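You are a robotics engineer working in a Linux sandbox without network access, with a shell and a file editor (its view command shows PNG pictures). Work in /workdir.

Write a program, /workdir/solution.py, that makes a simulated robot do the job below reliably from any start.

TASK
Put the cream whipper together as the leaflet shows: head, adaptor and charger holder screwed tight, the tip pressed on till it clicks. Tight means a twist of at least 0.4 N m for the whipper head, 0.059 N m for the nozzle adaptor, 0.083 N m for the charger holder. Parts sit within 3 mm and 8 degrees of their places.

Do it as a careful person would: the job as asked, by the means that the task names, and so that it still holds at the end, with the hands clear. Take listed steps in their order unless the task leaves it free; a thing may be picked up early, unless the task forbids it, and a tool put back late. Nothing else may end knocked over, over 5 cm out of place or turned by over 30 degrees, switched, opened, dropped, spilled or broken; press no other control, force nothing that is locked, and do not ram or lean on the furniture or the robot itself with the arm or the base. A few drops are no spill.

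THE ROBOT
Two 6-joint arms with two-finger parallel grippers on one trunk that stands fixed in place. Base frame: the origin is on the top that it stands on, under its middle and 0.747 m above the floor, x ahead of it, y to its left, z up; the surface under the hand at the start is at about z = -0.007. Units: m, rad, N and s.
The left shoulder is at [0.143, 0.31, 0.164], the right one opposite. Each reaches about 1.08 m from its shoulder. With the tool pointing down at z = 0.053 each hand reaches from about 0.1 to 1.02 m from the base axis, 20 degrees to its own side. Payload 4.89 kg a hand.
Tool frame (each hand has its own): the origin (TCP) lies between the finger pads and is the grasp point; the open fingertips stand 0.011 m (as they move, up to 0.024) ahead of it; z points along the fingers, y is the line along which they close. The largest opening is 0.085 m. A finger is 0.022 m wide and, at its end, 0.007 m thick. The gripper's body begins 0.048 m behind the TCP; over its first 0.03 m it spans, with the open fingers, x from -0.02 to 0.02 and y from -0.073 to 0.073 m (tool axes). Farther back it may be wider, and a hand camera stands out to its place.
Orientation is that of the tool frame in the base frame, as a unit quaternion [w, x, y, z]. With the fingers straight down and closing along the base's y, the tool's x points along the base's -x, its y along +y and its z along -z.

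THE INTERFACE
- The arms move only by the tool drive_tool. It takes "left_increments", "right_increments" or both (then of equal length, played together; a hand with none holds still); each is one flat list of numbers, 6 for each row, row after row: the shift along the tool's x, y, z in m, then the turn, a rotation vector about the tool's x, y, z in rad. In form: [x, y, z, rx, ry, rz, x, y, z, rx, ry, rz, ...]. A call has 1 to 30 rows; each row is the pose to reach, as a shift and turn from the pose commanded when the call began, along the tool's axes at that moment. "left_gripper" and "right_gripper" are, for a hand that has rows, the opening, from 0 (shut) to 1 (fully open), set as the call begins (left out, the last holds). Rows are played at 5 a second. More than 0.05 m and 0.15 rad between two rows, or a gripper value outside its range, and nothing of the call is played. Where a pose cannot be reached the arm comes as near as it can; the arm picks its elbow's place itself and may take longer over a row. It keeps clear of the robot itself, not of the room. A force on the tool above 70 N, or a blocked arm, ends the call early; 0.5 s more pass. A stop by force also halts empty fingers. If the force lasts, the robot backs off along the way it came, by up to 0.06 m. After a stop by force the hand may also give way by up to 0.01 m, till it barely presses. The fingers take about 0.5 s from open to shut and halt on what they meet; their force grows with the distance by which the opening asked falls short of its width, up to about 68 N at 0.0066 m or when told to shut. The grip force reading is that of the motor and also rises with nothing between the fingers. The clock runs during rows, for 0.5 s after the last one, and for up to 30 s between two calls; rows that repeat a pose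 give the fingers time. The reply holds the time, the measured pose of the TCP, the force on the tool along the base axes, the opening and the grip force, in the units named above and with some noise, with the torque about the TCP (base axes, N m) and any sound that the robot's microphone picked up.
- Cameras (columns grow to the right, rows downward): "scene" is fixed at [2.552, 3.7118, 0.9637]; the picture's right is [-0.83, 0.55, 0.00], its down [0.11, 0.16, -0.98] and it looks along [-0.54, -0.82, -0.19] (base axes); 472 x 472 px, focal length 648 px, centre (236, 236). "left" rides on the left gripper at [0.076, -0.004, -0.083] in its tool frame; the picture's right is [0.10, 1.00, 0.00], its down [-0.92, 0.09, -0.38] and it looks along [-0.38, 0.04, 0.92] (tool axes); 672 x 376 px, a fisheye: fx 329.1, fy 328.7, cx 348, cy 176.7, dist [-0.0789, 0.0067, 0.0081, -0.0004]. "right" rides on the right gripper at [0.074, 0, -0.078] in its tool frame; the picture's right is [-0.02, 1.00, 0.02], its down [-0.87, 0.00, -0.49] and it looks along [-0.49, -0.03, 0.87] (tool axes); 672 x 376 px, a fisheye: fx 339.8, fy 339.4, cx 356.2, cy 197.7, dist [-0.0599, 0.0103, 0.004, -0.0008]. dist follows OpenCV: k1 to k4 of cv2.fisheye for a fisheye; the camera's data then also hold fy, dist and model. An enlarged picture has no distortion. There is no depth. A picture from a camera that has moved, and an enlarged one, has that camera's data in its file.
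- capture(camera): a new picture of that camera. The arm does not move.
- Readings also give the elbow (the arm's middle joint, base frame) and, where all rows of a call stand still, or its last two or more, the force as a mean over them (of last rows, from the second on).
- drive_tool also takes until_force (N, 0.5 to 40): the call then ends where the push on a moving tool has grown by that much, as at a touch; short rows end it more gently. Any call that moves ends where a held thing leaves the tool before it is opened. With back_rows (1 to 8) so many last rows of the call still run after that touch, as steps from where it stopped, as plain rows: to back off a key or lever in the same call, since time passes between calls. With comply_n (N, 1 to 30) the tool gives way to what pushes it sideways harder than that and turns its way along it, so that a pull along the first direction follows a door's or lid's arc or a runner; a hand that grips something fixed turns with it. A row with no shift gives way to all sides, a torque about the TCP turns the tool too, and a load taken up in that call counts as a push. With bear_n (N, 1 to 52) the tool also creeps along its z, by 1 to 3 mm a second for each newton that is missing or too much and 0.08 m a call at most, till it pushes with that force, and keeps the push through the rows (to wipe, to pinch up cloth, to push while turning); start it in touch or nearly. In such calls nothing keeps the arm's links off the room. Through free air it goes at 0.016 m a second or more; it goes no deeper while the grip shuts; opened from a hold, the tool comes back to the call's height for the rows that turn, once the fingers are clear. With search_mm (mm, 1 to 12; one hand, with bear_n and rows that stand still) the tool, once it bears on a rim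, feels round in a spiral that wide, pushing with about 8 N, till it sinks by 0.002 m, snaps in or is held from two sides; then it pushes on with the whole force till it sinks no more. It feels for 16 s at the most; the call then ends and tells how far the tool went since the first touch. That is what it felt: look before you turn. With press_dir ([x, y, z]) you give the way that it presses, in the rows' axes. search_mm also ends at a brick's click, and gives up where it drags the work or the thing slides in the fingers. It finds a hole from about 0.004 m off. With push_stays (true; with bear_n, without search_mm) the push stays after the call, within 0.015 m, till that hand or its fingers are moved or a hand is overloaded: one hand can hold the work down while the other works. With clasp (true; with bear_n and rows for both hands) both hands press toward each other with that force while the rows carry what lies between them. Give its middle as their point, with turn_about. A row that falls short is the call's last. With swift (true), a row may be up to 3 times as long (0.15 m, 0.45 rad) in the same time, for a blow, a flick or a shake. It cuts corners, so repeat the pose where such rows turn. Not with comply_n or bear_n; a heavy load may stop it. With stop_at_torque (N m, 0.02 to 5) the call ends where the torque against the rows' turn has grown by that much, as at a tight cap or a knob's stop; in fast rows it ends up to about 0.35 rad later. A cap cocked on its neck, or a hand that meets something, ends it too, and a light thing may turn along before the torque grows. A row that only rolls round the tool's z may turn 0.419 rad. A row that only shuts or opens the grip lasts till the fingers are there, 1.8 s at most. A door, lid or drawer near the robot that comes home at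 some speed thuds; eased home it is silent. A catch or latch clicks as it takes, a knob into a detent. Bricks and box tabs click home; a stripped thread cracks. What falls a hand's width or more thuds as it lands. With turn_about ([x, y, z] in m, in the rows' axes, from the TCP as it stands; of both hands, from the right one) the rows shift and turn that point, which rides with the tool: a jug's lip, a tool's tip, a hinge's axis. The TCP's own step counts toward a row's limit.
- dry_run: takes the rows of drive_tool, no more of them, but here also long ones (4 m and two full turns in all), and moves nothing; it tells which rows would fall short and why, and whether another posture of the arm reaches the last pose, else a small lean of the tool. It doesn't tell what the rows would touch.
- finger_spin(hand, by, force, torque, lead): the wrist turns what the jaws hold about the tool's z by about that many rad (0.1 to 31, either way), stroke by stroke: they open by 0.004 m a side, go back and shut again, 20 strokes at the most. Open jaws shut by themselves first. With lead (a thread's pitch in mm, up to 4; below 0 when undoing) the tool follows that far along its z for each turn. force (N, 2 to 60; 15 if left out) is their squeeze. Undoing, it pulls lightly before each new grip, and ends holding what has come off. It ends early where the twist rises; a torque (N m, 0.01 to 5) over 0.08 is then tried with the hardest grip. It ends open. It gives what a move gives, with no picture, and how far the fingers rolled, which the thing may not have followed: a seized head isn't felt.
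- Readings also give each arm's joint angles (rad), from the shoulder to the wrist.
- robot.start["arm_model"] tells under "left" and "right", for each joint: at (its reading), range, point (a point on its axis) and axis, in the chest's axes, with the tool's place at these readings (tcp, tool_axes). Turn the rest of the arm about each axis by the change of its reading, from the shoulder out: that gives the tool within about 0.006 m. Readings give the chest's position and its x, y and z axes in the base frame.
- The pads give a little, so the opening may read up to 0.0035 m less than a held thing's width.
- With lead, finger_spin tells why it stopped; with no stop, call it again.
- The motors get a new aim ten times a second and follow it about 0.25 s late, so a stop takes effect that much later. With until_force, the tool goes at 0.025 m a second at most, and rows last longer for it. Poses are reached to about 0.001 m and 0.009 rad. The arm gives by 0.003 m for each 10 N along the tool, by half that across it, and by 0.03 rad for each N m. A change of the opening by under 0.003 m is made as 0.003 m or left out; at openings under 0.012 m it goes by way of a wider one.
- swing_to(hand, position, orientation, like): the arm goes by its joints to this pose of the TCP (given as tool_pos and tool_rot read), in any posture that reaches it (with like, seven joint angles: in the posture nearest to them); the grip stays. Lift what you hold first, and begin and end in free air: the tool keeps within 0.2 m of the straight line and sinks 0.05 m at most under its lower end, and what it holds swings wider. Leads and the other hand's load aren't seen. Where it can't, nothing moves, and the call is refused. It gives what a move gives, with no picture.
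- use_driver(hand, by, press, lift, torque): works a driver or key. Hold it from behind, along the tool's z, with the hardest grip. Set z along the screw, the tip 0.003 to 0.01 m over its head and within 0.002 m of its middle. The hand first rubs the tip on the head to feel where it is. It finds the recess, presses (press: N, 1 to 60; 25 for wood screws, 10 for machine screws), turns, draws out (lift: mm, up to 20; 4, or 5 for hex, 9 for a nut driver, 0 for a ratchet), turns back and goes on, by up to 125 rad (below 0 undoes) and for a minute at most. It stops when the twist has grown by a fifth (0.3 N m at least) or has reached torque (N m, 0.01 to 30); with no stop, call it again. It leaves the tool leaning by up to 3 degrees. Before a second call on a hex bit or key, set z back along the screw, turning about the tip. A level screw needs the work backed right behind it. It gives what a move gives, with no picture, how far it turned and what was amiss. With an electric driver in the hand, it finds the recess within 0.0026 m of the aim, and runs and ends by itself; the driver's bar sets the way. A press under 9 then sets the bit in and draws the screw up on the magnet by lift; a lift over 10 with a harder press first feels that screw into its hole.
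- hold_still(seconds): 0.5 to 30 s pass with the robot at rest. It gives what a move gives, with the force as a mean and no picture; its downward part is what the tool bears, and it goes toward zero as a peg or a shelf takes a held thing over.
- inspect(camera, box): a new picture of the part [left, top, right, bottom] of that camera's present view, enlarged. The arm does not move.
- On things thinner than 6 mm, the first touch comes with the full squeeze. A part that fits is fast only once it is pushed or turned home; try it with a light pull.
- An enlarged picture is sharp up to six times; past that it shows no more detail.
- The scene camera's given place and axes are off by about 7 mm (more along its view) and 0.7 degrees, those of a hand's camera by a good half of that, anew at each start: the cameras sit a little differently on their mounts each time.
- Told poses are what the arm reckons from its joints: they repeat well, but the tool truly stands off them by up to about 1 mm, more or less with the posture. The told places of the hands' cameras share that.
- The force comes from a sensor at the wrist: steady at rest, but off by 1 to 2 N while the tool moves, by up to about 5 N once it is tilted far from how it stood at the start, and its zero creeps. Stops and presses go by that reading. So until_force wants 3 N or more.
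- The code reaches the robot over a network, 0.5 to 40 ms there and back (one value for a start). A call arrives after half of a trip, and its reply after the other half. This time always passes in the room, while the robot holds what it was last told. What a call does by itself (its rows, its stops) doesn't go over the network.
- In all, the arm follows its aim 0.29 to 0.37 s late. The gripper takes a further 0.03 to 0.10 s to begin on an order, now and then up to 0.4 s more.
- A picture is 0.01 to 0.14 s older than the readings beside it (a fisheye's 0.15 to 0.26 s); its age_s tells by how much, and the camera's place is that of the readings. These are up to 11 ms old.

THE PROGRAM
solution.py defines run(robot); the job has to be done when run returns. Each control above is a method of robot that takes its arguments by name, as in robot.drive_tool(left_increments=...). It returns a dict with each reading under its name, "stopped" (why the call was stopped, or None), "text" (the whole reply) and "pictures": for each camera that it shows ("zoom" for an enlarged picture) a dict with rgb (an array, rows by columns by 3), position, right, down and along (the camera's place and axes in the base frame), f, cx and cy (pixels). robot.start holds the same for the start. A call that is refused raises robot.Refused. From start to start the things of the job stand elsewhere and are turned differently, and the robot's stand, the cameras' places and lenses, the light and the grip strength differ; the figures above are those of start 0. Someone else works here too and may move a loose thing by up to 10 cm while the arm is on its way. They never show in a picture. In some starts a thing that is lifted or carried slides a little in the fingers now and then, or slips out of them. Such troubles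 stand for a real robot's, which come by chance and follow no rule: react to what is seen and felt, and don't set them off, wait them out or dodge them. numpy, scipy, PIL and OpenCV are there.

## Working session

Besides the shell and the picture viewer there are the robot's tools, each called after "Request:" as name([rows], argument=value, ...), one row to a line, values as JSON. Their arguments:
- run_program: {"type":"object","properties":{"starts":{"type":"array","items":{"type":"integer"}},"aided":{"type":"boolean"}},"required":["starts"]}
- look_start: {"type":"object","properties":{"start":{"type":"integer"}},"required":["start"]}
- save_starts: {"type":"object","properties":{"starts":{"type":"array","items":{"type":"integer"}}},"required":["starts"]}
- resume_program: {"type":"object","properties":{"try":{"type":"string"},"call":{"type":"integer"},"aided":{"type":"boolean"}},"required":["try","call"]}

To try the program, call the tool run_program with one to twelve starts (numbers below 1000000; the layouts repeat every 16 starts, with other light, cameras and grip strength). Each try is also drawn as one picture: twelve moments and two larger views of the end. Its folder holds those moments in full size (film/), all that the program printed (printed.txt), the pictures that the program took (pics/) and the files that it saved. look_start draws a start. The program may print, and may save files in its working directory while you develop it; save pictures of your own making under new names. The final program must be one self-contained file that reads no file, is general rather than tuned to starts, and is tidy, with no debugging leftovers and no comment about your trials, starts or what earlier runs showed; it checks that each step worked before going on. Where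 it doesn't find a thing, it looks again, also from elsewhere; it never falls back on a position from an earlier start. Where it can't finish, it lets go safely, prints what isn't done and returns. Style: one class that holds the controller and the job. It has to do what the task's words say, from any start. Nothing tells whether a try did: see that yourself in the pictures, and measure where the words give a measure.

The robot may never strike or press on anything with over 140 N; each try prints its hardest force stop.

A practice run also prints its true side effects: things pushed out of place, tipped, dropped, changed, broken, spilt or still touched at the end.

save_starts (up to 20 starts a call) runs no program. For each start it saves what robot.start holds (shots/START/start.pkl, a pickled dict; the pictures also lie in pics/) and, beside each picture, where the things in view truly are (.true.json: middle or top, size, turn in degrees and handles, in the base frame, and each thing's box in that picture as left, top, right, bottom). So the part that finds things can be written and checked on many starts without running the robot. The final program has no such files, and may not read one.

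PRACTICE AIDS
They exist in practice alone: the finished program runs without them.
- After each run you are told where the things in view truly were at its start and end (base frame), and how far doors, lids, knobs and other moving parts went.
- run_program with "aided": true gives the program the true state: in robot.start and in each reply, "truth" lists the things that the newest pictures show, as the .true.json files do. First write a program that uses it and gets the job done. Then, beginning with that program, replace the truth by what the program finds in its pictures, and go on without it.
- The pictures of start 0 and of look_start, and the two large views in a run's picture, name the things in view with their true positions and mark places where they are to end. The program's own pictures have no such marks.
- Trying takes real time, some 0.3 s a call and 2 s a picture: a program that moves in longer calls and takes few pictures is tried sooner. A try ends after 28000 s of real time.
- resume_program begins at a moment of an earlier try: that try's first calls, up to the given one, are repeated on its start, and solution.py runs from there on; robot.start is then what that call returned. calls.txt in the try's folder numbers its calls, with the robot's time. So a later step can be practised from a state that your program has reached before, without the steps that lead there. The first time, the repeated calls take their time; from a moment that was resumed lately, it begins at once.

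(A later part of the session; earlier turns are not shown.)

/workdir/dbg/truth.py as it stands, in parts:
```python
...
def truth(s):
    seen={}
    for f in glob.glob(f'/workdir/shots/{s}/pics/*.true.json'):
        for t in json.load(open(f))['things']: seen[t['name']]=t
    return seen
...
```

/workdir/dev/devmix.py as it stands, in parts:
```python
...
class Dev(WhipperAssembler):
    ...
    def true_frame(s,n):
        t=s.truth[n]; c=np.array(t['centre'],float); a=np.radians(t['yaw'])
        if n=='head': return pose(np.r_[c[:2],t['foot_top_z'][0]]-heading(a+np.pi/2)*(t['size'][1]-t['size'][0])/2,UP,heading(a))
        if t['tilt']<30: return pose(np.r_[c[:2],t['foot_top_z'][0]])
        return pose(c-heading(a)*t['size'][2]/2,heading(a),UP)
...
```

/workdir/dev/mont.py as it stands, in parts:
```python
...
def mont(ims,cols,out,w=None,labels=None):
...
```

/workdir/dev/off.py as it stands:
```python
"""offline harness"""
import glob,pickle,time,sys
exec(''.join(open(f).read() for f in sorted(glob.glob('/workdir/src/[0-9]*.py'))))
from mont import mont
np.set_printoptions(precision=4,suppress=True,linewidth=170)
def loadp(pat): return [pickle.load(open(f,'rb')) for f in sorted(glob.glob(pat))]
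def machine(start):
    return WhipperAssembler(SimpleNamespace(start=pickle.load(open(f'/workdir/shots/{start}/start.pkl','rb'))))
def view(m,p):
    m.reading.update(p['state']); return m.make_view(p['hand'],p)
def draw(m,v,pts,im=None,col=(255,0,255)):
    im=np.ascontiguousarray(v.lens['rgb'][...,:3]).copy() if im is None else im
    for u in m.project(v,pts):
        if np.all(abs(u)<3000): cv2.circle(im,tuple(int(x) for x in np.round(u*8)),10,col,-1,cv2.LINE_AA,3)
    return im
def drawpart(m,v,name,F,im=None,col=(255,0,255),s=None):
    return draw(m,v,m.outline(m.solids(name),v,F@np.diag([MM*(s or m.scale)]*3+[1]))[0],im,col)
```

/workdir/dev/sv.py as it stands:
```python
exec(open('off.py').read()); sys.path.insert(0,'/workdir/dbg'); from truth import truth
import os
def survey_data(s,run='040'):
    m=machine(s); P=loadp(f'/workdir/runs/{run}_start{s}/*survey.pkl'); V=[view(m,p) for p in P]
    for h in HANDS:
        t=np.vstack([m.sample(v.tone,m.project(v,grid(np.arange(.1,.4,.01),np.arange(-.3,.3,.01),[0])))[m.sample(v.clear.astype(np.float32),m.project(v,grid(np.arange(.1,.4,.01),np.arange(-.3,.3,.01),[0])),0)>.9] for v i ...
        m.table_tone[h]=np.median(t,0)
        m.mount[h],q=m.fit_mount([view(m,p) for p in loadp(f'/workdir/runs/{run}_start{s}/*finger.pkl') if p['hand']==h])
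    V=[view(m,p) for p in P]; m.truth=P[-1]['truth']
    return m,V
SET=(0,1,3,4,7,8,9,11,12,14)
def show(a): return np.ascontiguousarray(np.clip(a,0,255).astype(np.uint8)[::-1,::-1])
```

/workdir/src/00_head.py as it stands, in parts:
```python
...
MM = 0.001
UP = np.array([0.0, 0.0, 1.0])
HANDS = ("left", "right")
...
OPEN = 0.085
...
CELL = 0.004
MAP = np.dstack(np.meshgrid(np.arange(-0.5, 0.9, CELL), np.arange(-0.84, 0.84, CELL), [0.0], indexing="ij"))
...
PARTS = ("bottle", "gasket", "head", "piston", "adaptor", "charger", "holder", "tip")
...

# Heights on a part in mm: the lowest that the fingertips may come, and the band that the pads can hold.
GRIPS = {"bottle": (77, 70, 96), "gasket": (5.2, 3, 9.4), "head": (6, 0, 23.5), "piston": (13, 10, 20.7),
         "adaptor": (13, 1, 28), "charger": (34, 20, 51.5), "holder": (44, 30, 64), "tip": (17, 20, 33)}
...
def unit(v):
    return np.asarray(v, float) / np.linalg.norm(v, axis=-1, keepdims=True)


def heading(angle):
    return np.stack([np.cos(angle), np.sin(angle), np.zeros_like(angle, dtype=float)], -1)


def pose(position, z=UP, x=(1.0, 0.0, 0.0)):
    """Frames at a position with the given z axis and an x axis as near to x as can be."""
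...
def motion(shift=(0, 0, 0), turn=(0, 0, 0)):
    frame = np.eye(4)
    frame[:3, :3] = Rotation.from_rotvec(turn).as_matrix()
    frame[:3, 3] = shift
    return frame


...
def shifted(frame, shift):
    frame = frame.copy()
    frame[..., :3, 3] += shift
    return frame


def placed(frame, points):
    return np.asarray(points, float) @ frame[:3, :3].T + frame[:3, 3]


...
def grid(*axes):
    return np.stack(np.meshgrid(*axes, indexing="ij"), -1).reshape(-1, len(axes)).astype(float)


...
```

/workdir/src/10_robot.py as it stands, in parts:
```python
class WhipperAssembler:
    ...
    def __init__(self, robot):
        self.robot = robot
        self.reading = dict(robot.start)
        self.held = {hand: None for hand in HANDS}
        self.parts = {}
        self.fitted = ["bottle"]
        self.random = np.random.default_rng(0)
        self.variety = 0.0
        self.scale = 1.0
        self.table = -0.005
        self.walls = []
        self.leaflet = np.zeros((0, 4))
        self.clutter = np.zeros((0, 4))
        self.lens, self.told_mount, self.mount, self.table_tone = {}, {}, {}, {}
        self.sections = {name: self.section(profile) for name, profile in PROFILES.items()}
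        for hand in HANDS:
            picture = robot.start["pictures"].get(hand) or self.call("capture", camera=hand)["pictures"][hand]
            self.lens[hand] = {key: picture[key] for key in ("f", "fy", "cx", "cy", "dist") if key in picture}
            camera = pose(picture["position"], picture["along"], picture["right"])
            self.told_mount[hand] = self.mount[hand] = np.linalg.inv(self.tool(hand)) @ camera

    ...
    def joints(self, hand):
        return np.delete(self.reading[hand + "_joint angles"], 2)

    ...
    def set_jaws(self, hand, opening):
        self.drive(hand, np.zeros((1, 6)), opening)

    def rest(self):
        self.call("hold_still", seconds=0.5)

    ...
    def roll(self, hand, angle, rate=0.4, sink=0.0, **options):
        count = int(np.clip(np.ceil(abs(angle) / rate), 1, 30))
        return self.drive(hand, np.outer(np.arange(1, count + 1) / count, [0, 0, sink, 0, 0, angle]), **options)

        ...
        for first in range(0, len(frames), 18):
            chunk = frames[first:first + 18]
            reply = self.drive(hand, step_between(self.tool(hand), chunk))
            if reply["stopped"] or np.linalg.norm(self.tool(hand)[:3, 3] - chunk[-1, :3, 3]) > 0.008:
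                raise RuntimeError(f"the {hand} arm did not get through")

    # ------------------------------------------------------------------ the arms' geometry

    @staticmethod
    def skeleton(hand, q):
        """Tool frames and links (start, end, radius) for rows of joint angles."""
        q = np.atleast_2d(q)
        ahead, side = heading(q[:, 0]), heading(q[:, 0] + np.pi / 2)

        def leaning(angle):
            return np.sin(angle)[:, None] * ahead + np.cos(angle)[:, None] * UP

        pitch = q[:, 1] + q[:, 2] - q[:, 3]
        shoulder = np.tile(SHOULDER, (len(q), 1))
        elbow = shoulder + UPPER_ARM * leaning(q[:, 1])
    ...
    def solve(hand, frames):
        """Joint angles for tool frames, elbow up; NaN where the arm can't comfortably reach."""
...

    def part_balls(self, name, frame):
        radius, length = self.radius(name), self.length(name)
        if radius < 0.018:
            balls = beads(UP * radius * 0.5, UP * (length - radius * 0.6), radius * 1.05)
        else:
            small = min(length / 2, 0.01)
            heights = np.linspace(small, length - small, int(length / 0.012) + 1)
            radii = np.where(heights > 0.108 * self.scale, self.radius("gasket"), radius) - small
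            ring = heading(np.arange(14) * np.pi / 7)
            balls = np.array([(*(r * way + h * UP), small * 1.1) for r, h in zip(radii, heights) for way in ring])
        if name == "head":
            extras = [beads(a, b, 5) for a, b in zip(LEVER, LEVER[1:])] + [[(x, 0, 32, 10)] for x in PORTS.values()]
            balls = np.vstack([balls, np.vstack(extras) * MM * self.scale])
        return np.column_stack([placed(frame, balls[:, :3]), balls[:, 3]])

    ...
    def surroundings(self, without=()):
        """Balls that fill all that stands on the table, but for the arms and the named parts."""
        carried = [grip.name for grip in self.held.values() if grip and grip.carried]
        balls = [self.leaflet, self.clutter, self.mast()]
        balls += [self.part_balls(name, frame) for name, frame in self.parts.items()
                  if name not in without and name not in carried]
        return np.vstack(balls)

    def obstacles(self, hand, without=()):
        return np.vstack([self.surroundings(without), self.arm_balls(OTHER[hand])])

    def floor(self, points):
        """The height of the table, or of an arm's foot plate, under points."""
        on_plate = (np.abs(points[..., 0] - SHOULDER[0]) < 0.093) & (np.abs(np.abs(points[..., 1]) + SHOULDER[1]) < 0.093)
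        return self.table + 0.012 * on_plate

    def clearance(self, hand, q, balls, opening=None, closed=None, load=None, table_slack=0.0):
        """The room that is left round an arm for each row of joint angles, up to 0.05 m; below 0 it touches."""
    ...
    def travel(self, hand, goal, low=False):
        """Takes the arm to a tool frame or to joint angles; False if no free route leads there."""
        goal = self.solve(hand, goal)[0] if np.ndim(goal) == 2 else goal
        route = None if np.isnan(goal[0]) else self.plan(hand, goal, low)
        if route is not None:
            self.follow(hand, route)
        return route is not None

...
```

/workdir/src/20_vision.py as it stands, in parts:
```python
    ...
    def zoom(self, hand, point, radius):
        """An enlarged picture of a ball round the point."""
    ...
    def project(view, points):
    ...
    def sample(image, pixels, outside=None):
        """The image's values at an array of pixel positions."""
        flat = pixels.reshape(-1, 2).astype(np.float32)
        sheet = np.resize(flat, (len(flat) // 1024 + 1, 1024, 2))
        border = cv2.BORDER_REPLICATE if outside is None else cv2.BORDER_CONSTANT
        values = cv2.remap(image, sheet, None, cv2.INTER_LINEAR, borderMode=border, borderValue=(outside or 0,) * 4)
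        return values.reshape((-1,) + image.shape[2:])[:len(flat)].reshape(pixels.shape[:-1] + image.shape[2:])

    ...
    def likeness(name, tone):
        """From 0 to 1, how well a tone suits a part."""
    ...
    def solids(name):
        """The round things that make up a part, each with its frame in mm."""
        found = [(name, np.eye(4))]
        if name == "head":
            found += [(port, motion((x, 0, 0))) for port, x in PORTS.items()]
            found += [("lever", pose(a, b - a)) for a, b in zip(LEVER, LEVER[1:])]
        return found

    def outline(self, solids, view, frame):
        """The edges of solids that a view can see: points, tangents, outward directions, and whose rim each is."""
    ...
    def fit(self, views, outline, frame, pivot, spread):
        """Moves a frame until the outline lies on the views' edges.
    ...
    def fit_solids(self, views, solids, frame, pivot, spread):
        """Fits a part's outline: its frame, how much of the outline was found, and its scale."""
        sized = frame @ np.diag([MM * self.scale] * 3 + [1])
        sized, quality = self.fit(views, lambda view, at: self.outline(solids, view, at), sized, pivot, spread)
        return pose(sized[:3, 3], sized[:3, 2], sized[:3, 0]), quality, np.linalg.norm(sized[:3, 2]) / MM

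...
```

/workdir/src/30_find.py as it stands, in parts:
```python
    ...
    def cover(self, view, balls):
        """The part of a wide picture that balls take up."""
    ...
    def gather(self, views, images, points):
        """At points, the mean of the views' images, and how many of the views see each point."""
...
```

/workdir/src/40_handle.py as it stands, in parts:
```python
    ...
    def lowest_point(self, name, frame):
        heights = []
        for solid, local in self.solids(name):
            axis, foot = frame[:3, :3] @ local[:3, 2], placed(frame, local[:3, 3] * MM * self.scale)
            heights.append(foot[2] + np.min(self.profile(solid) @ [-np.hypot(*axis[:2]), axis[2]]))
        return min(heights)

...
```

View /workdir/dbg/a.png

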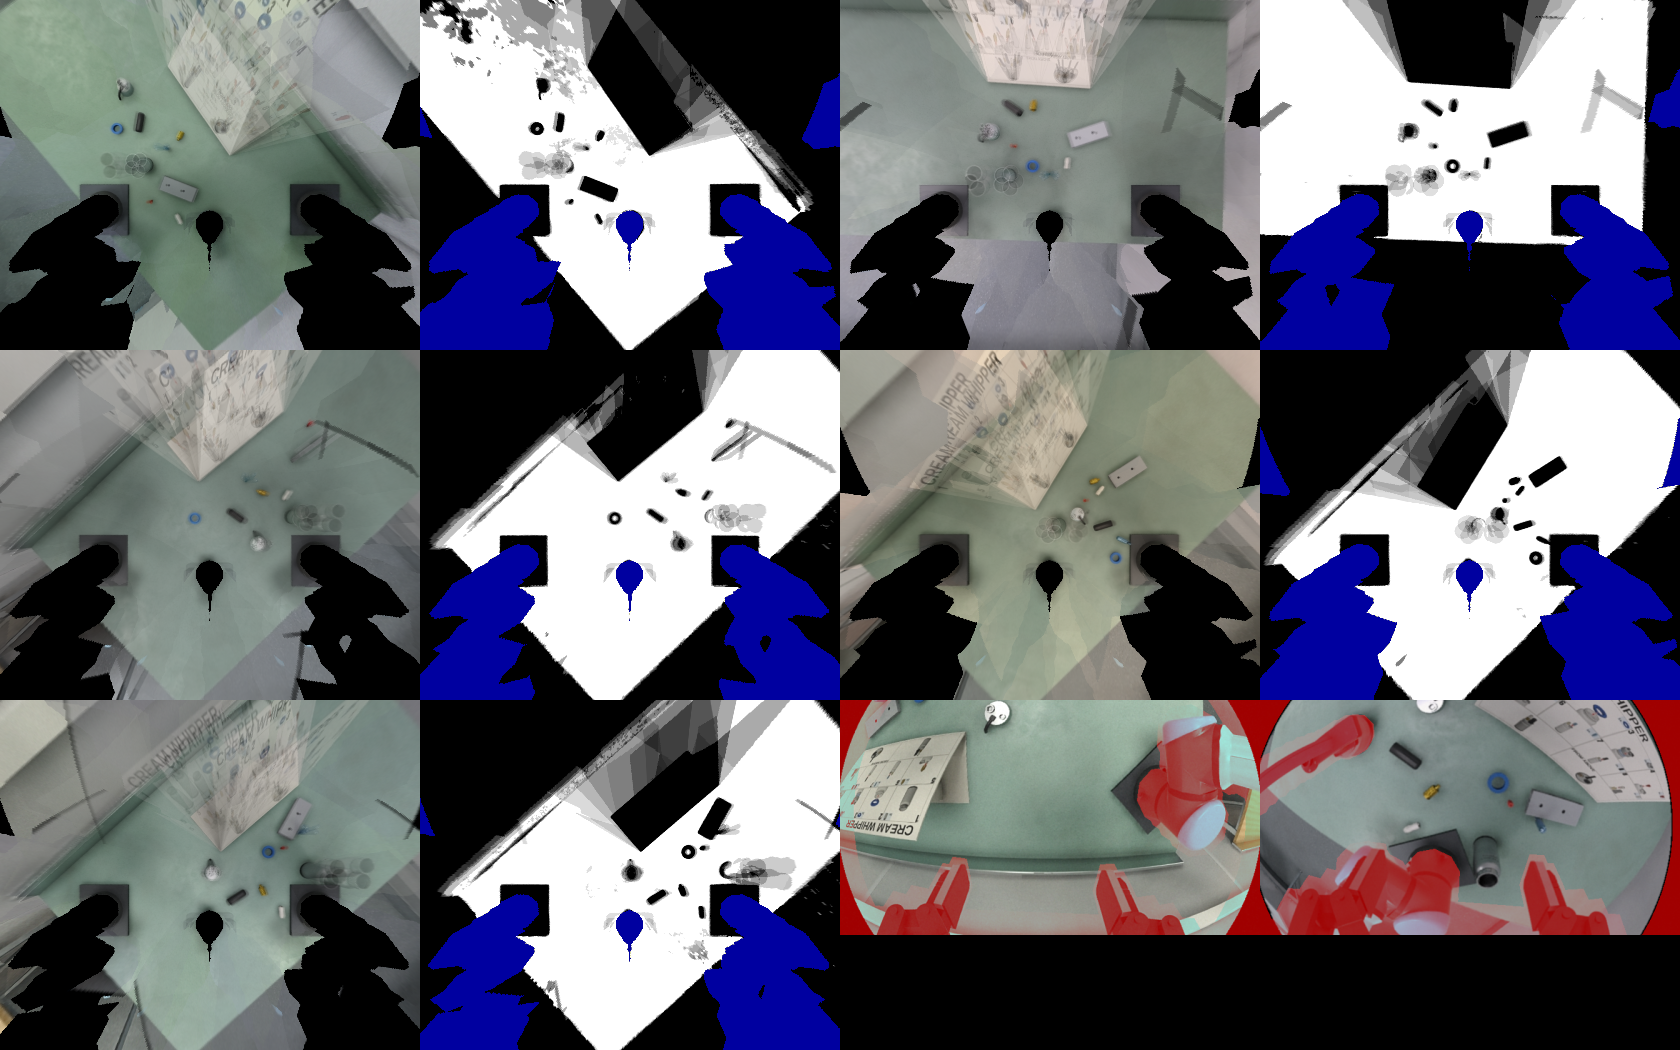

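```bash
cd /workdir && cat >> src/30_find.py <<'E'

    def bare_map(self, views, height=0.0):
        return self.gather(views, [self.bare(view) for view in views], MAP + UP * (self.table + height))[0]

    def on_map(self, image, points):
        return self.sample(image.astype(np.float32), (points - MAP[0, 0])[..., 1::-1] / CELL, outside=0)

    def rule_out(self, views, balls):
        """Leaves out of the views what is already accounted for."""
        for view in views:
            view.clear &= ~self.cover(view, balls)

    def find_leaflet(self, views):
        """Finds the leaflet's stand by its straight foot, with bare table before it and at both ends."""
        bare = self.bare_map(views)
        cells = np.dstack(np.meshgrid(np.arange(0, 0.8, CELL), np.arange(-0.8, 0.8, CELL), [self.table], indexing="ij"))
        best = None
        for angle in np.radians(np.arange(-100, 100, 1.5)):
            frame = motion(turn=UP * angle)
            turned = self.on_map(bare, placed(frame, cells))
            strip, patch = ndimage.uniform_filter(turned, (5, 95)), ndimage.uniform_filter(turned, 5)
            ends = np.minimum(np.roll(patch, 62, 1), np.roll(patch, -62, 1))
            score = (np.roll(strip, 5, 0) - strip - np.roll(strip, -10, 0) + 0.5 * ends)[5:]
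            row, column = np.unravel_index(np.argmax(score), score.shape)
            if best is None or score.max() > best[0]:
                covered = column - 65 + np.nonzero(turned[row + 6, column - 65:column + 66] < 0.3)[0]
                best = score.max(), frame[:3, 0], placed(frame, cells[row + 2, covered])
        score, back, foot = best
        if score < 0.7:
            raise RuntimeError("the leaflet is not in sight")
        width = np.linalg.norm(foot[-1] - foot[0])
        sheet = foot[0] + grid(np.linspace(0, 1, 22), np.linspace(0, 1, 17)) @ [foot[-1] - foot[0],
                                                                                 width * (0.44 * back + 0.63 * UP)]
        self.leaflet = np.column_stack([sheet + 0.008 * back, np.full(len(sheet), 0.016)])
        return back

    def find_table(self, views, back):
        """Finds how far the table reaches, and the wall behind the leaflet."""
        def main_region(height):
            labels = ndimage.label(ndimage.binary_opening(self.bare_map(views, height) > 0.6, iterations=3))[0]
            return labels == 1 + np.argmax(np.bincount(labels.ravel())[1:])

        top = np.zeros(MAP.shape[:2], np.uint8)
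        cv2.fillConvexPoly(top, cv2.convexHull(np.argwhere(main_region(0))[:, ::-1].astype(np.int32)), 1)
        self.edge_distance = ndimage.distance_transform_edt(top) * CELL
        normals = heading(np.arctan2(back[1], back[0]) + np.linspace(-0.4, 0.4, 41))
        reach = np.percentile(MAP[main_region(0.1)] @ normals.T, 99.9, axis=0)
        self.walls = [(normals[np.argmin(reach)], reach.min() - 0.01)]

    def find_clutter(self, views):
        """Fills with balls whatever else lies or stands on the table."""
        self.clutter = np.zeros((0, 4))
        images = [(view.tone[..., 0] > 0.07) | (view.tone[..., 2] < -0.7) for view in views]
        plates = ndimage.binary_dilation(self.floor(MAP) > self.table, iterations=3)
        for height in (0.015, 0.058):
            share, count = self.gather(views, images, MAP + UP * (self.table + height))
            solid = ndimage.binary_opening((share > 0.75) & (count > 1.5) & (self.edge_distance > 0.03) & ~plates)
            labels = ndimage.label(solid)[0]
            solid &= np.bincount(labels.ravel())[labels] > 35
            points = MAP[::2, ::2][solid[::2, ::2]][:, None] + UP * (self.table + np.arange(height - 0.005, 0, -0.012))[:, None]
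            balls = np.insert(points.reshape(-1, 3), 3, 0.007, axis=1)
            self.clutter = np.vstack([self.clutter, balls])
            self.rule_out(views, balls + [0, 0, 0, 0.005])

    def sightings(self, name, views):
        """Points at which the views may show a part, the likeliest first."""
        radius, length = self.radius(name), self.length(name)
        bare, count = self.gather(views, [self.bare(view) for view in views], MAP + UP * self.table)
        seen = (count > 0.5) & (self.floor(MAP) == self.table)
        apart = ndimage.uniform_filter(bare * seen, 30) / (ndimage.uniform_filter(1.0 * seen, 30) + 0.05)
        if name in ("bottle", "head"):
            images, heights = [~self.bare(view) for view in views], [length, 0.04]
        else:
            images, heights = [self.likeness(name, view.tone) for view in views], [min(radius, length), 0.7 * length]
        scores = []
        for height, weight in zip(heights, (1, 0.8)):
            share, count = self.gather(views, images, MAP + UP * (self.table + height))
            share = share * count / (count + 0.5)
            blur = min(radius, 0.02) * 0.55 / CELL
            scores.append(weight * (ndimage.gaussian_filter(share, blur) - ndimage.gaussian_filter(share, 3 * blur + 4)))
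        score = np.max(scores, 0) * np.minimum(apart, 0.6) * (self.edge_distance > 0)
        peaks = (score == ndimage.maximum_filter(score, 15)) & (score > max(0.02, 0.3 * score.max()))
        points = []
        for peak in np.argwhere(peaks)[np.argsort(-score[peaks])[:4]]:
            near = np.linalg.norm(MAP - MAP[tuple(peak)], axis=2) < max(length, 2 * radius) * 0.6
            weights = np.maximum(score[near] - 0.6 * score[tuple(peak)], 0)
            points.append(np.average(MAP[near], 0, weights) + UP * self.table)
        return points
E
sed -i 's/        self.walls = \[\]/        self.walls = []\n        self.edge_distance = np.zeros(MAP.shape[:2])/; s/self.scale = 1.0$/self.scale = 1.05/' src/00_head.py
cat > dev/t8.py <<'E'
exec(open('sv.py').read()); exec(open('devmix.py').read())
ims=[];ov=[]
for s in SET:
    m,V=survey_data(s); T=m.truth; t=time.time(); P=MAP+UP*m.table
    rgb=np.dstack([m.gather(V,[v.lens['rgb'][...,c] for v in V],P)[0] for c in range(3)])
    back=m.find_leaflet(V); m.find_table(V,back); m.rule_out(V,m.leaflet)
    L=T['leaflet']; print(s,'leaf',((m.leaflet[:,:3].mean(0)-L['centre'])*1e3).round(),'w %.0f'%(1e3*(np.linalg.norm(m.leaflet[0]-m.leaflet[-17])-L['size'][0])),'yaw %.0f'%(np.degrees(np.arctan2(back[1],back[0]))-90-L['yaw']),'wall %.0f %.2f'%(np.degrees(np.arctan2(*m.walls[0][0][1::-1])),m.walls[0][1]),end=' ')
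    for n in ('gasket','piston','adaptor','charger','holder','bottle','tip','head'):
        S=m.sightings(n,V); F=Dev.true_frame(m,n); c=placed(F,UP*m.length(n)/2); e=[np.linalg.norm((p-c)[:2])*1e3 for p in S]
        print(n[:2],'%d/%d:%.0f'%(np.argmin(e),len(e),min(e)) if e else None,end=' '); m.rule_out(V,m.part_balls(n,F)+[0,0,0,.003])
    m.find_clutter(V); print(len(m.clutter),'%.1fs'%(time.time()-t))
    rgb[m.edge_distance==0]*=.6; n,dd=m.walls[0]; rgb[abs(MAP@n-dd)<.004]=(255,0,0); rgb=np.ascontiguousarray(rgb)
    for B,c in ((m.leaflet,(255,0,255)),(m.clutter,None)):
        for b in B[np.argsort(B[:,2])]: cv2.circle(rgb,tuple(int(x) for x in ((b[:3]-MAP[0,0])[1::-1]/CELL)),1,c or ((255,128,0) if b[2]<.02 else (0,0,255)),-1)
    ims.append(show(rgb))
    if s in (12,14): v=max(V,key=lambda v:m.cover(v,m.leaflet).sum()); ov.append(draw(m,v,m.leaflet[:,:3]))
mont(ims+ov,4,'/workdir/dbg/a.png',420)
E
cd dev && python3 t8.py
```

```text
0 leaf [6. 1. 4.] w 8 yaw 0 wall -78 0.44 ga 0/1:3 pi 0/1:3 ad 0/1:4 ch 0/1:4 ho 1/4:7 bo 0/4:6 ti 0/4:1 he 0/4:3 1590 3.4s
1 leaf [ 5.  2. -1.] w 6 yaw 0 wall -2 0.76 ga 0/1:4 pi 0/1:1 ad 0/1:3 ch 0/1:1 ho 1/4:23 bo 0/4:2 ti 0/4:4 he 0/4:3 5328 3.5s
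3 leaf [ 9. -3. -1.] w 10 yaw 0 wall 42 0.52 ga 0/1:2 pi 0/1:12 ad 0/1:5 ch 0/1:2 ho 0/4:4 bo 0/4:2 ti 0/4:3 he 0/4:2 3185 3.6s
4 leaf [ 7.  2. -1.] w 7 yaw 1 wall -4 0.78 ga 0/1:2 pi 0/1:0 ad 0/1:2 ch 0/1:1 ho 0/4:3 bo 1/4:17 ti 0/4:5 he 0/4:1 6346 3.5s
7 leaf [ 5. -3. -1.] w 8 yaw -0 wall 45 0.50 ga 0/1:5 pi 0/1:6 ad 0/1:0 ch 0/1:2 ho 1/4:9 bo 0/4:2 ti 0/4:4 he 0/4:1 2565 3.4s
8 leaf [5. 4. 0.] w 4 yaw 0 wall 5 0.74 ga 0/1:2 pi 0/1:3 ad 0/1:5 ch 0/1:1 ho 0/4:9 bo 0/4:2 ti 0/4:1 he 0/4:2 3301 3.3s
9 leaf [10. -1.  3.] w 16 yaw -0 wall 34 0.52 ga 0/1:2 pi 0/1:2 ad 0/1:6 ch 0/1:10 ho 0/4:1 bo 0/4:4 ti 0/4:0 he 0/4:2 2641 3.3s
11 leaf [ 9. -3. -1.] w 9 yaw 0 wall 45 0.49 ga 0/1:5 pi 0/1:8 ad 0/1:6 ch 0/1:9 ho 0/4:9 bo 0/4:4 ti 0/4:6 he 0/4:2 1277 3.4s
12 leaf [7. 2. 7.] w 12 yaw 1 wall 44 0.50 ga 0/2:4 pi 0/1:1 ad 0/1:3 ch 0/1:20 ho 0/4:10 bo 0/4:3 ti 0/4:3 he 0/4:1 2675 3.3s
14 leaf [ 6. -3.  6.] w 9 yaw -2 wall 42 0.49 ga 0/2:3 pi 0/1:3 ad 0/1:6 ch 0/1:8 ho 1/4:5 bo 1/4:3 ti 0/4:4 he 0/4:1 4122 3.6s
```

View /workdir/dbg/a.png

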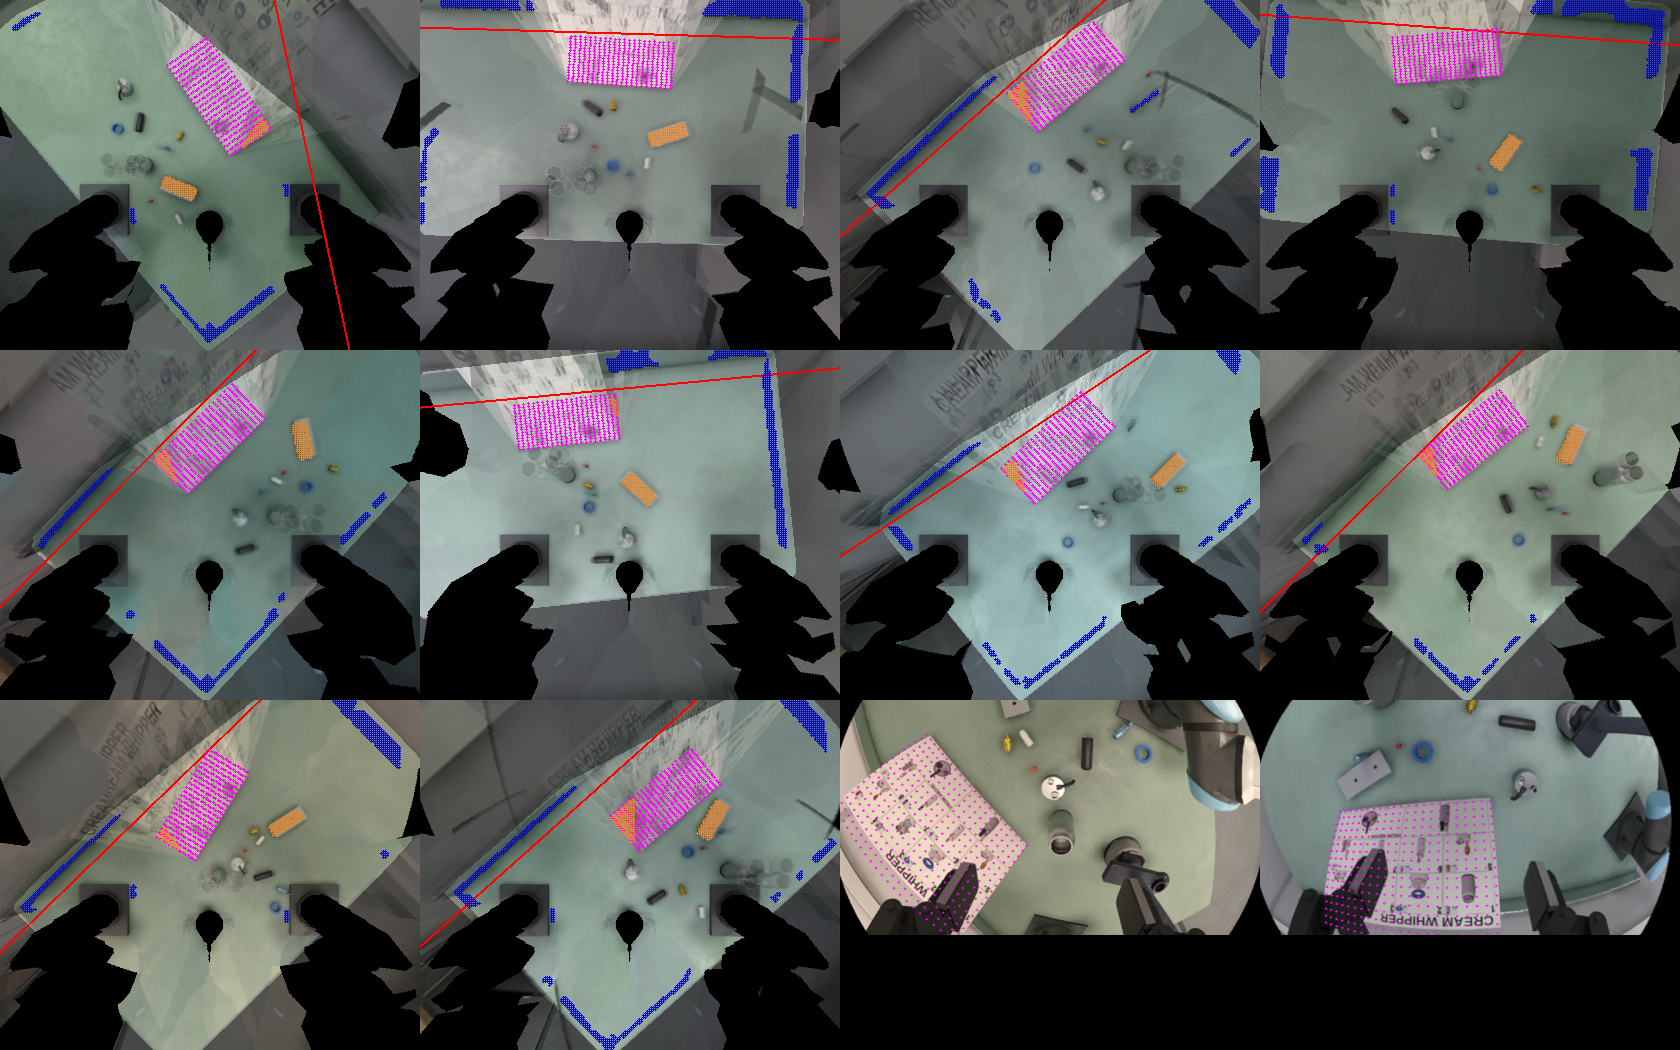

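```bash
cd /workdir && python3 - <<'E'
p='src/30_find.py'; s=open(p).read()
a=s.index('        def main_region'); b=s.index('    def sightings')
s=s[:a]+'''        labels = ndimage.label(ndimage.binary_opening(self.bare_map(views) > 0.6, iterations=3))[0]
        region = labels == 1 + np.argmax(np.bincount(labels.ravel())[1:])
        top = np.zeros(region.shape, np.uint8)
        cv2.fillConvexPoly(top, cv2.convexHull(np.argwhere(region)[:, ::-1].astype(np.int32)), 1)
        self.edge_distance = ndimage.distance_transform_edt(top) * CELL
        normals = heading(np.arctan2(back[1], back[0]) + np.linspace(-0.3, 0.3, 41))
        normal = normals[np.argmin((MAP[region] @ normals.T).max(0))]
        above = ndimage.binary_opening(self.bare_map(views, 0.1) * top > 0.6, iterations=2)
        self.walls = [(normal, np.percentile(MAP[above] @ normal, 99.9) - 0.01)]

    def find_clutter(self, views):
        """Fills with balls whatever else lies or stands on the table."""
        self.clutter = np.zeros((0, 4))
        images = [(view.tone[..., 0] > 0.07) | (view.tone[..., 2] < -0.7) for view in views]
        from_plates = ndimage.distance_transform_edt(self.floor(MAP) == self.table) * CELL
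        in_reach = (np.linalg.norm(MAP, axis=2) < 0.78) & (MAP[..., 0] > -0.05)
        for height in (0.015, 0.058):
            share, count = self.gather(views, images, MAP + UP * (self.table + height))
            inside = in_reach & (self.edge_distance > 1.8 * height) & (from_plates > 0.8 * height)
            solid = ndimage.binary_opening((share > 0.75) & (count > 1.5) & inside)
            labels = ndimage.label(solid)[0]
            solid &= np.bincount(labels.ravel())[labels] > 35
            levels = self.table + np.arange(height - 0.005, 0, -0.012)
            points = MAP[::2, ::2][solid[::2, ::2]][:, None] + UP * levels[:, None]
            balls = np.insert(points.reshape(-1, 3), 3, 0.007, axis=1)
            self.clutter = np.vstack([self.clutter, balls])
            self.rule_out(views, balls)

'''+s[b:]
s=s.replace("view.clear &= ~self.cover(view, balls)","view.clear &= ~self.cover(view, balls + [0, 0, 0, 0.004])").replace("zip(heights, (1, 0.8))","zip(heights, (1, 0.7))")
s+='''
    # ------------------------------------------------------------------ close looks

    def viewpoints(self, hand, point, height, without):
        """Two postures from which a camera sees a point from opposite sides, and how good they are."""
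        lean, bearing, roll = grid([0, 0.35, 0.7], np.arange(8) * np.pi / 4, np.arange(12) * np.pi / 6)[84:].T
        along = heading(bearing) * np.tan(lean)[:, None] - UP
        frames = pose(point - along * height, along, heading(roll))
        q = self.solve(hand, frames)
        room = self.clearance(hand, q, self.obstacles(hand), OPEN)
        frames, q, lean, room = (values[room > 0.008] for values in (frames, q, lean, room))
        if len(q) < 2:
            return -np.inf, None
        rays = unit((frames @ self.mount[hand])[:, :3, 3] - point)
        balls = self.obstacles(hand, without)
        nearest = np.clip(rays @ (balls[:, :3] - point).T, 0.03, height)[..., None] * rays[:, None]
        sight = (np.linalg.norm(point + nearest - balls[:, :3], axis=2) - balls[:, 3]).min(1)
        merit = 30 * np.minimum(room, 0.025) + 30 * np.minimum(sight, 0.02) - lean
        merit += self.random.normal(size=len(q)) * self.variety
        pairs = (merit[:, None] + merit - 0.5 * frames[:, :3, 0] @ frames[:, :3, 0].T
                 + 2 * np.minimum(np.linalg.norm(rays[:, None] - rays, axis=2), 0.5)
                 - 0.03 * (np.abs(q - self.joints(hand)).sum(1)[:, None] + np.abs(q[:, None] - q).sum(2)))
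        return pairs.max(), q[list(np.unravel_index(np.argmax(pairs), pairs.shape))]

    def look_at(self, hands, point, radius, height, without=()):
        """Enlarged pictures of a ball round a point from two sides, by the hand that gets there best."""
        options = [(*self.viewpoints(hand, point, height, without), hand) for hand in hands]
        _, postures, hand = max(options, key=lambda option: option[0])
        if postures is None:
            raise RuntimeError("no camera gets near enough")
        views = []
        for q in postures:
            self.go(hand, q, low=True)
            self.set_jaws(hand, OPEN)
            views.append(self.zoom(hand, point, radius))
        return views

    def attitudes(self, name):
        """The ways in which a part can come to rest, as frames with its middle over the origin."""
        ups = {"bottle": [UP, (1, 0, 0)], "gasket": [UP, -UP, (1, 0, 0), (0.4, 0, 1), (0.4, 0, -1)],
               "head": [UP, -UP, (0, 0.4, -1), (0, -0.4, -1), *heading(np.radians(np.arange(-30, 211, 30)))]}
        frames = []
        for up in ups.get(name, [UP, -UP, (1, 0, 0)]):
            frame = np.linalg.inv(pose(UP * self.length(name) / 2, up, (0.1, 1, 0.2)))
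            frame = shifted(frame, -UP * self.lowest_point(name, frame))
            turns = 1 if name != "head" and abs(frame[2, 2]) > 0.99 else 18 if name in ("head", "gasket") else 60
            frames += [motion(turn=UP * angle) @ frame for angle in np.arange(turns) * 2 * np.pi / turns]
        return frames

    def edge_maps(self, name, view):
        """For eight directions, a reduced picture of how near an edge is that might be the part's."""
        def reduced(image):
            return cv2.resize(image, None, fx=1 / 3, fy=1 / 3, interpolation=cv2.INTER_AREA)

        down, across = np.gradient(reduced(view.colour), axis=(0, 1))
        like = self.likeness(name, reduced(view.tone))
        weight = 1 if like is None else 0.2 + 0.8 * cv2.dilate(like, np.ones((5, 5)))
        maps = []
        for x, y, _ in heading(np.arange(8) * np.pi / 8):
            slope, askew = (np.linalg.norm(a * across + b * down, axis=2) for a, b in ((x, y), (y, -x)))
            strength = np.maximum(slope - 1.2 * askew - 1, 0)
            maps.append(cv2.GaussianBlur(cv2.dilate(weight * strength / (strength + 5), np.ones((3, 3))), (0, 0), 1.2))
        return np.pad(maps, ((0, 0), (1, 1), (1, 1)))

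    def rough_matches(self, name, views, point):
        """The resting frames near a point in which a part's outline best matches the views' edges."""
        steps = np.arange(-15, 16) * 1.5 * MM
        shifts = grid(steps, steps, [0, 0.007, 0.014])
        maps = [self.edge_maps(name, view) for view in views]
        matches = []
        for frame in shifted(np.array(self.attitudes(name)), point):
            score = np.zeros(len(shifts))
            for view, edges in zip(views, maps):
                points, tangents, _, _ = self.outline(self.solids(name), view, frame @ np.diag([MM * self.scale] * 3 + [1]))
                points, tangents = points[::2], tangents[::2]
                pixels = self.project(view, points)
                x, y = (self.project(view, points + 0.01 * tangents) - pixels).T
                direction = np.round(np.arctan2(-x, y) * 8 / np.pi).astype(int) % 8
                slopes = np.array([self.project(view, points + MM * axis) - pixels for axis in np.eye(3)]) / MM
                cells = np.clip((pixels + np.tensordot(shifts, slopes, 1) + 3.5) / 3, 0, view.size // 3 + 1).astype(int)
                score += edges[direction, cells[..., 1], cells[..., 0]].sum(1) / (len(points) + 10)
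            score *= np.where(shifts[:, 2] > 0, 0.85, 1)
            matches.append((score.max(), shifted(frame, shifts[np.argmax(score)])))
        return [frame for _, frame in sorted(matches, key=lambda match: -match[0])[:4]]

    def refine(self, name, views, frame, loose=False, sizing=0.0):
        """Fits a part that rests on the table or, if loose, may lean on something."""
        turn = 0.08 if name == "head" or abs(frame[2, 2]) < 0.999 else 0
        spread = [2 * MM, 2 * MM, 2 * MM * loose, 0.1 * loose, 0.1 * loose, turn, sizing]
        return self.fit_solids(views, self.solids(name), frame, pose(self.middle(name, frame)), spread)

    def recognise(self, name, views, point):
        """A part's frame near a point, the quality of its fit and its scale."""
        sizing = 0.03 if name == "gasket" and "bottle" not in self.parts else 0
        fits = [self.refine(name, views, frame, sizing=sizing) for frame in self.rough_matches(name, views, point)]
        flat = max(fits, key=lambda fit: fit[1] * (1 if self.lowest_point(name, fit[0]) < self.table + 3 * MM else 0.85))
        leaning = self.refine(name, views, flat[0], loose=True, sizing=sizing)
        return leaning if 0.8 * leaning[1] > flat[1] else flat

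    def find(self, name, views):
        """Takes close looks at the places where the views may show a part; tells whether it is there."""
        hands = [hand for hand in HANDS if not self.held[hand]]
        radius = max(self.length(name) / 2, 1.2 * self.radius(name)) + 0.022
        for point in self.sightings(name, views):
            middle = point + UP * (0.07 if name == "bottle" else 0.015)
            try:
                close = self.look_at(hands, middle, radius, 0.15)
            except RuntimeError:
                continue
            frame, quality, scale = self.recognise(name, close, point)
            if quality > LEAST_FIT[name]:
                self.parts[name], self.scale = frame, scale
                self.rule_out(views, self.part_balls(name, frame))
                return True
        return False

    def sight(self, hand, name):
        """Measures a part afresh from where the hand is."""
        self.rest()
        frame = self.parts.pop(name)
        frame, quality, _ = self.refine(name, [self.zoom_on(hand, name, frame)], frame)
        if quality < LEAST_FIT[name]:
            raise RuntimeError(f"the {name} is no longer where it was")
        self.parts[name] = frame

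    def zoom_on(self, hand, name, frame):
        return self.zoom(hand, self.middle(name, frame), max(0.6 * self.length(name), 1.5 * self.radius(name)) + 0.006)
'''
open(p,'w').write(s)
p='src/10_robot.py'; s=open(p).read()
s=s.replace('''    def part_balls(''','''    def middle(self, name, frame):
        return placed(frame, UP * self.length(name) / 2)

    def part_balls(''')
s=s.replace('''    @staticmethod
    def tucked(base):
        return np.array([base, -0.2, 0.95, 0.75, np.pi / 2, 0.0])
''','''    def go(self, hand, goal, low=False):
        if not self.travel(hand, goal, low):
            raise RuntimeError(f"the {hand} arm found no free way")

    def park(self, hand):
        """Draws an arm up and aside."""
        for base in (-0.3, 0.0, 0.3, 0.6):
            posture = np.array([base, -0.2, 0.95, 0.75, np.pi / 2, 0.0])
            if np.abs(self.joints(hand) - posture).max() < 0.02:
                return
            if self.clearance(hand, posture, self.surroundings())[0] > 0.03 and self.travel(hand, posture):
                return
''')
open(p,'w').write(s)
p='src/00_head.py'; s=open(p).read()
s=s.replace('''
# Heights on a part''','''
# How much of a part's outline must be found for it to count as seen.
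LEAST_FIT = {"bottle": 0.2, "gasket": 0.3, "head": 0.2, "piston": 0.17, "adaptor": 0.17, "charger": 0.17,
             "holder": 0.17, "tip": 0.17}

# Heights on a part''')
open(p,'w').write(s)
E
cat > dev/t9.py <<'E'
exec(open('sv.py').read()); exec(open('devmix.py').read())
for s in SET:
    m,V=survey_data(s); back=m.find_leaflet(V); m.find_table(V,back); m.rule_out(V,m.leaflet)
    for n in PARTS: m.rule_out(V,m.part_balls(n,Dev.true_frame(m,n)))
    m.find_clutter(V); c=m.truth['board']['centre']; far=np.linalg.norm(m.clutter[:,:2]-c[:2],axis=1)>.09
    print(s,'wall %.0f %.2f'%(np.degrees(np.arctan2(*m.walls[0][0][1::-1])),m.walls[0][1]),len(m.clutter),far.sum(),[[round(m.clearance(h,np.array([b,-.2,.95,.75,1.57,0]),m.surroundings())[0]*1e3) for b in (-.3,0,.3,.6)] for h in HANDS])
E
cd dev && python3 t9.py
```

```text
0 wall -51 0.49 166 51 [[50, 50, 50, 50], [-89, -42, 3, 50]]
1 wall 0 0.78 133 0 [[50, 50, 50, 50], [50, 50, 50, 50]]
3 wall 42 0.52 246 111 [[-63, 6, 45, 50], [50, 50, 50, 50]]
4 wall -0 0.82 125 0 [[50, 50, 50, 50], [50, 50, 50, 50]]
7 wall 33 0.56 195 58 [[-13, 50, 50, 50], [50, 50, 50, 50]]
8 wall 6 0.74 132 10 [[50, 50, 50, 50], [50, 50, 50, 50]]
9 wall 38 0.53 173 60 [[-51, 23, 50, 50], [50, 50, 50, 50]]Traceback (most recent call last):
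  File "/workdir/dev/t9.py", line 5, in <module>
    m.find_clutter(V); c=m.truth['board']['centre']; far=np.linalg.norm(m.clutter[:,:2]-c[:2],axis=1)>.09
                         ~~~~~~~^^^^^^^^^
KeyError: 'board'
```

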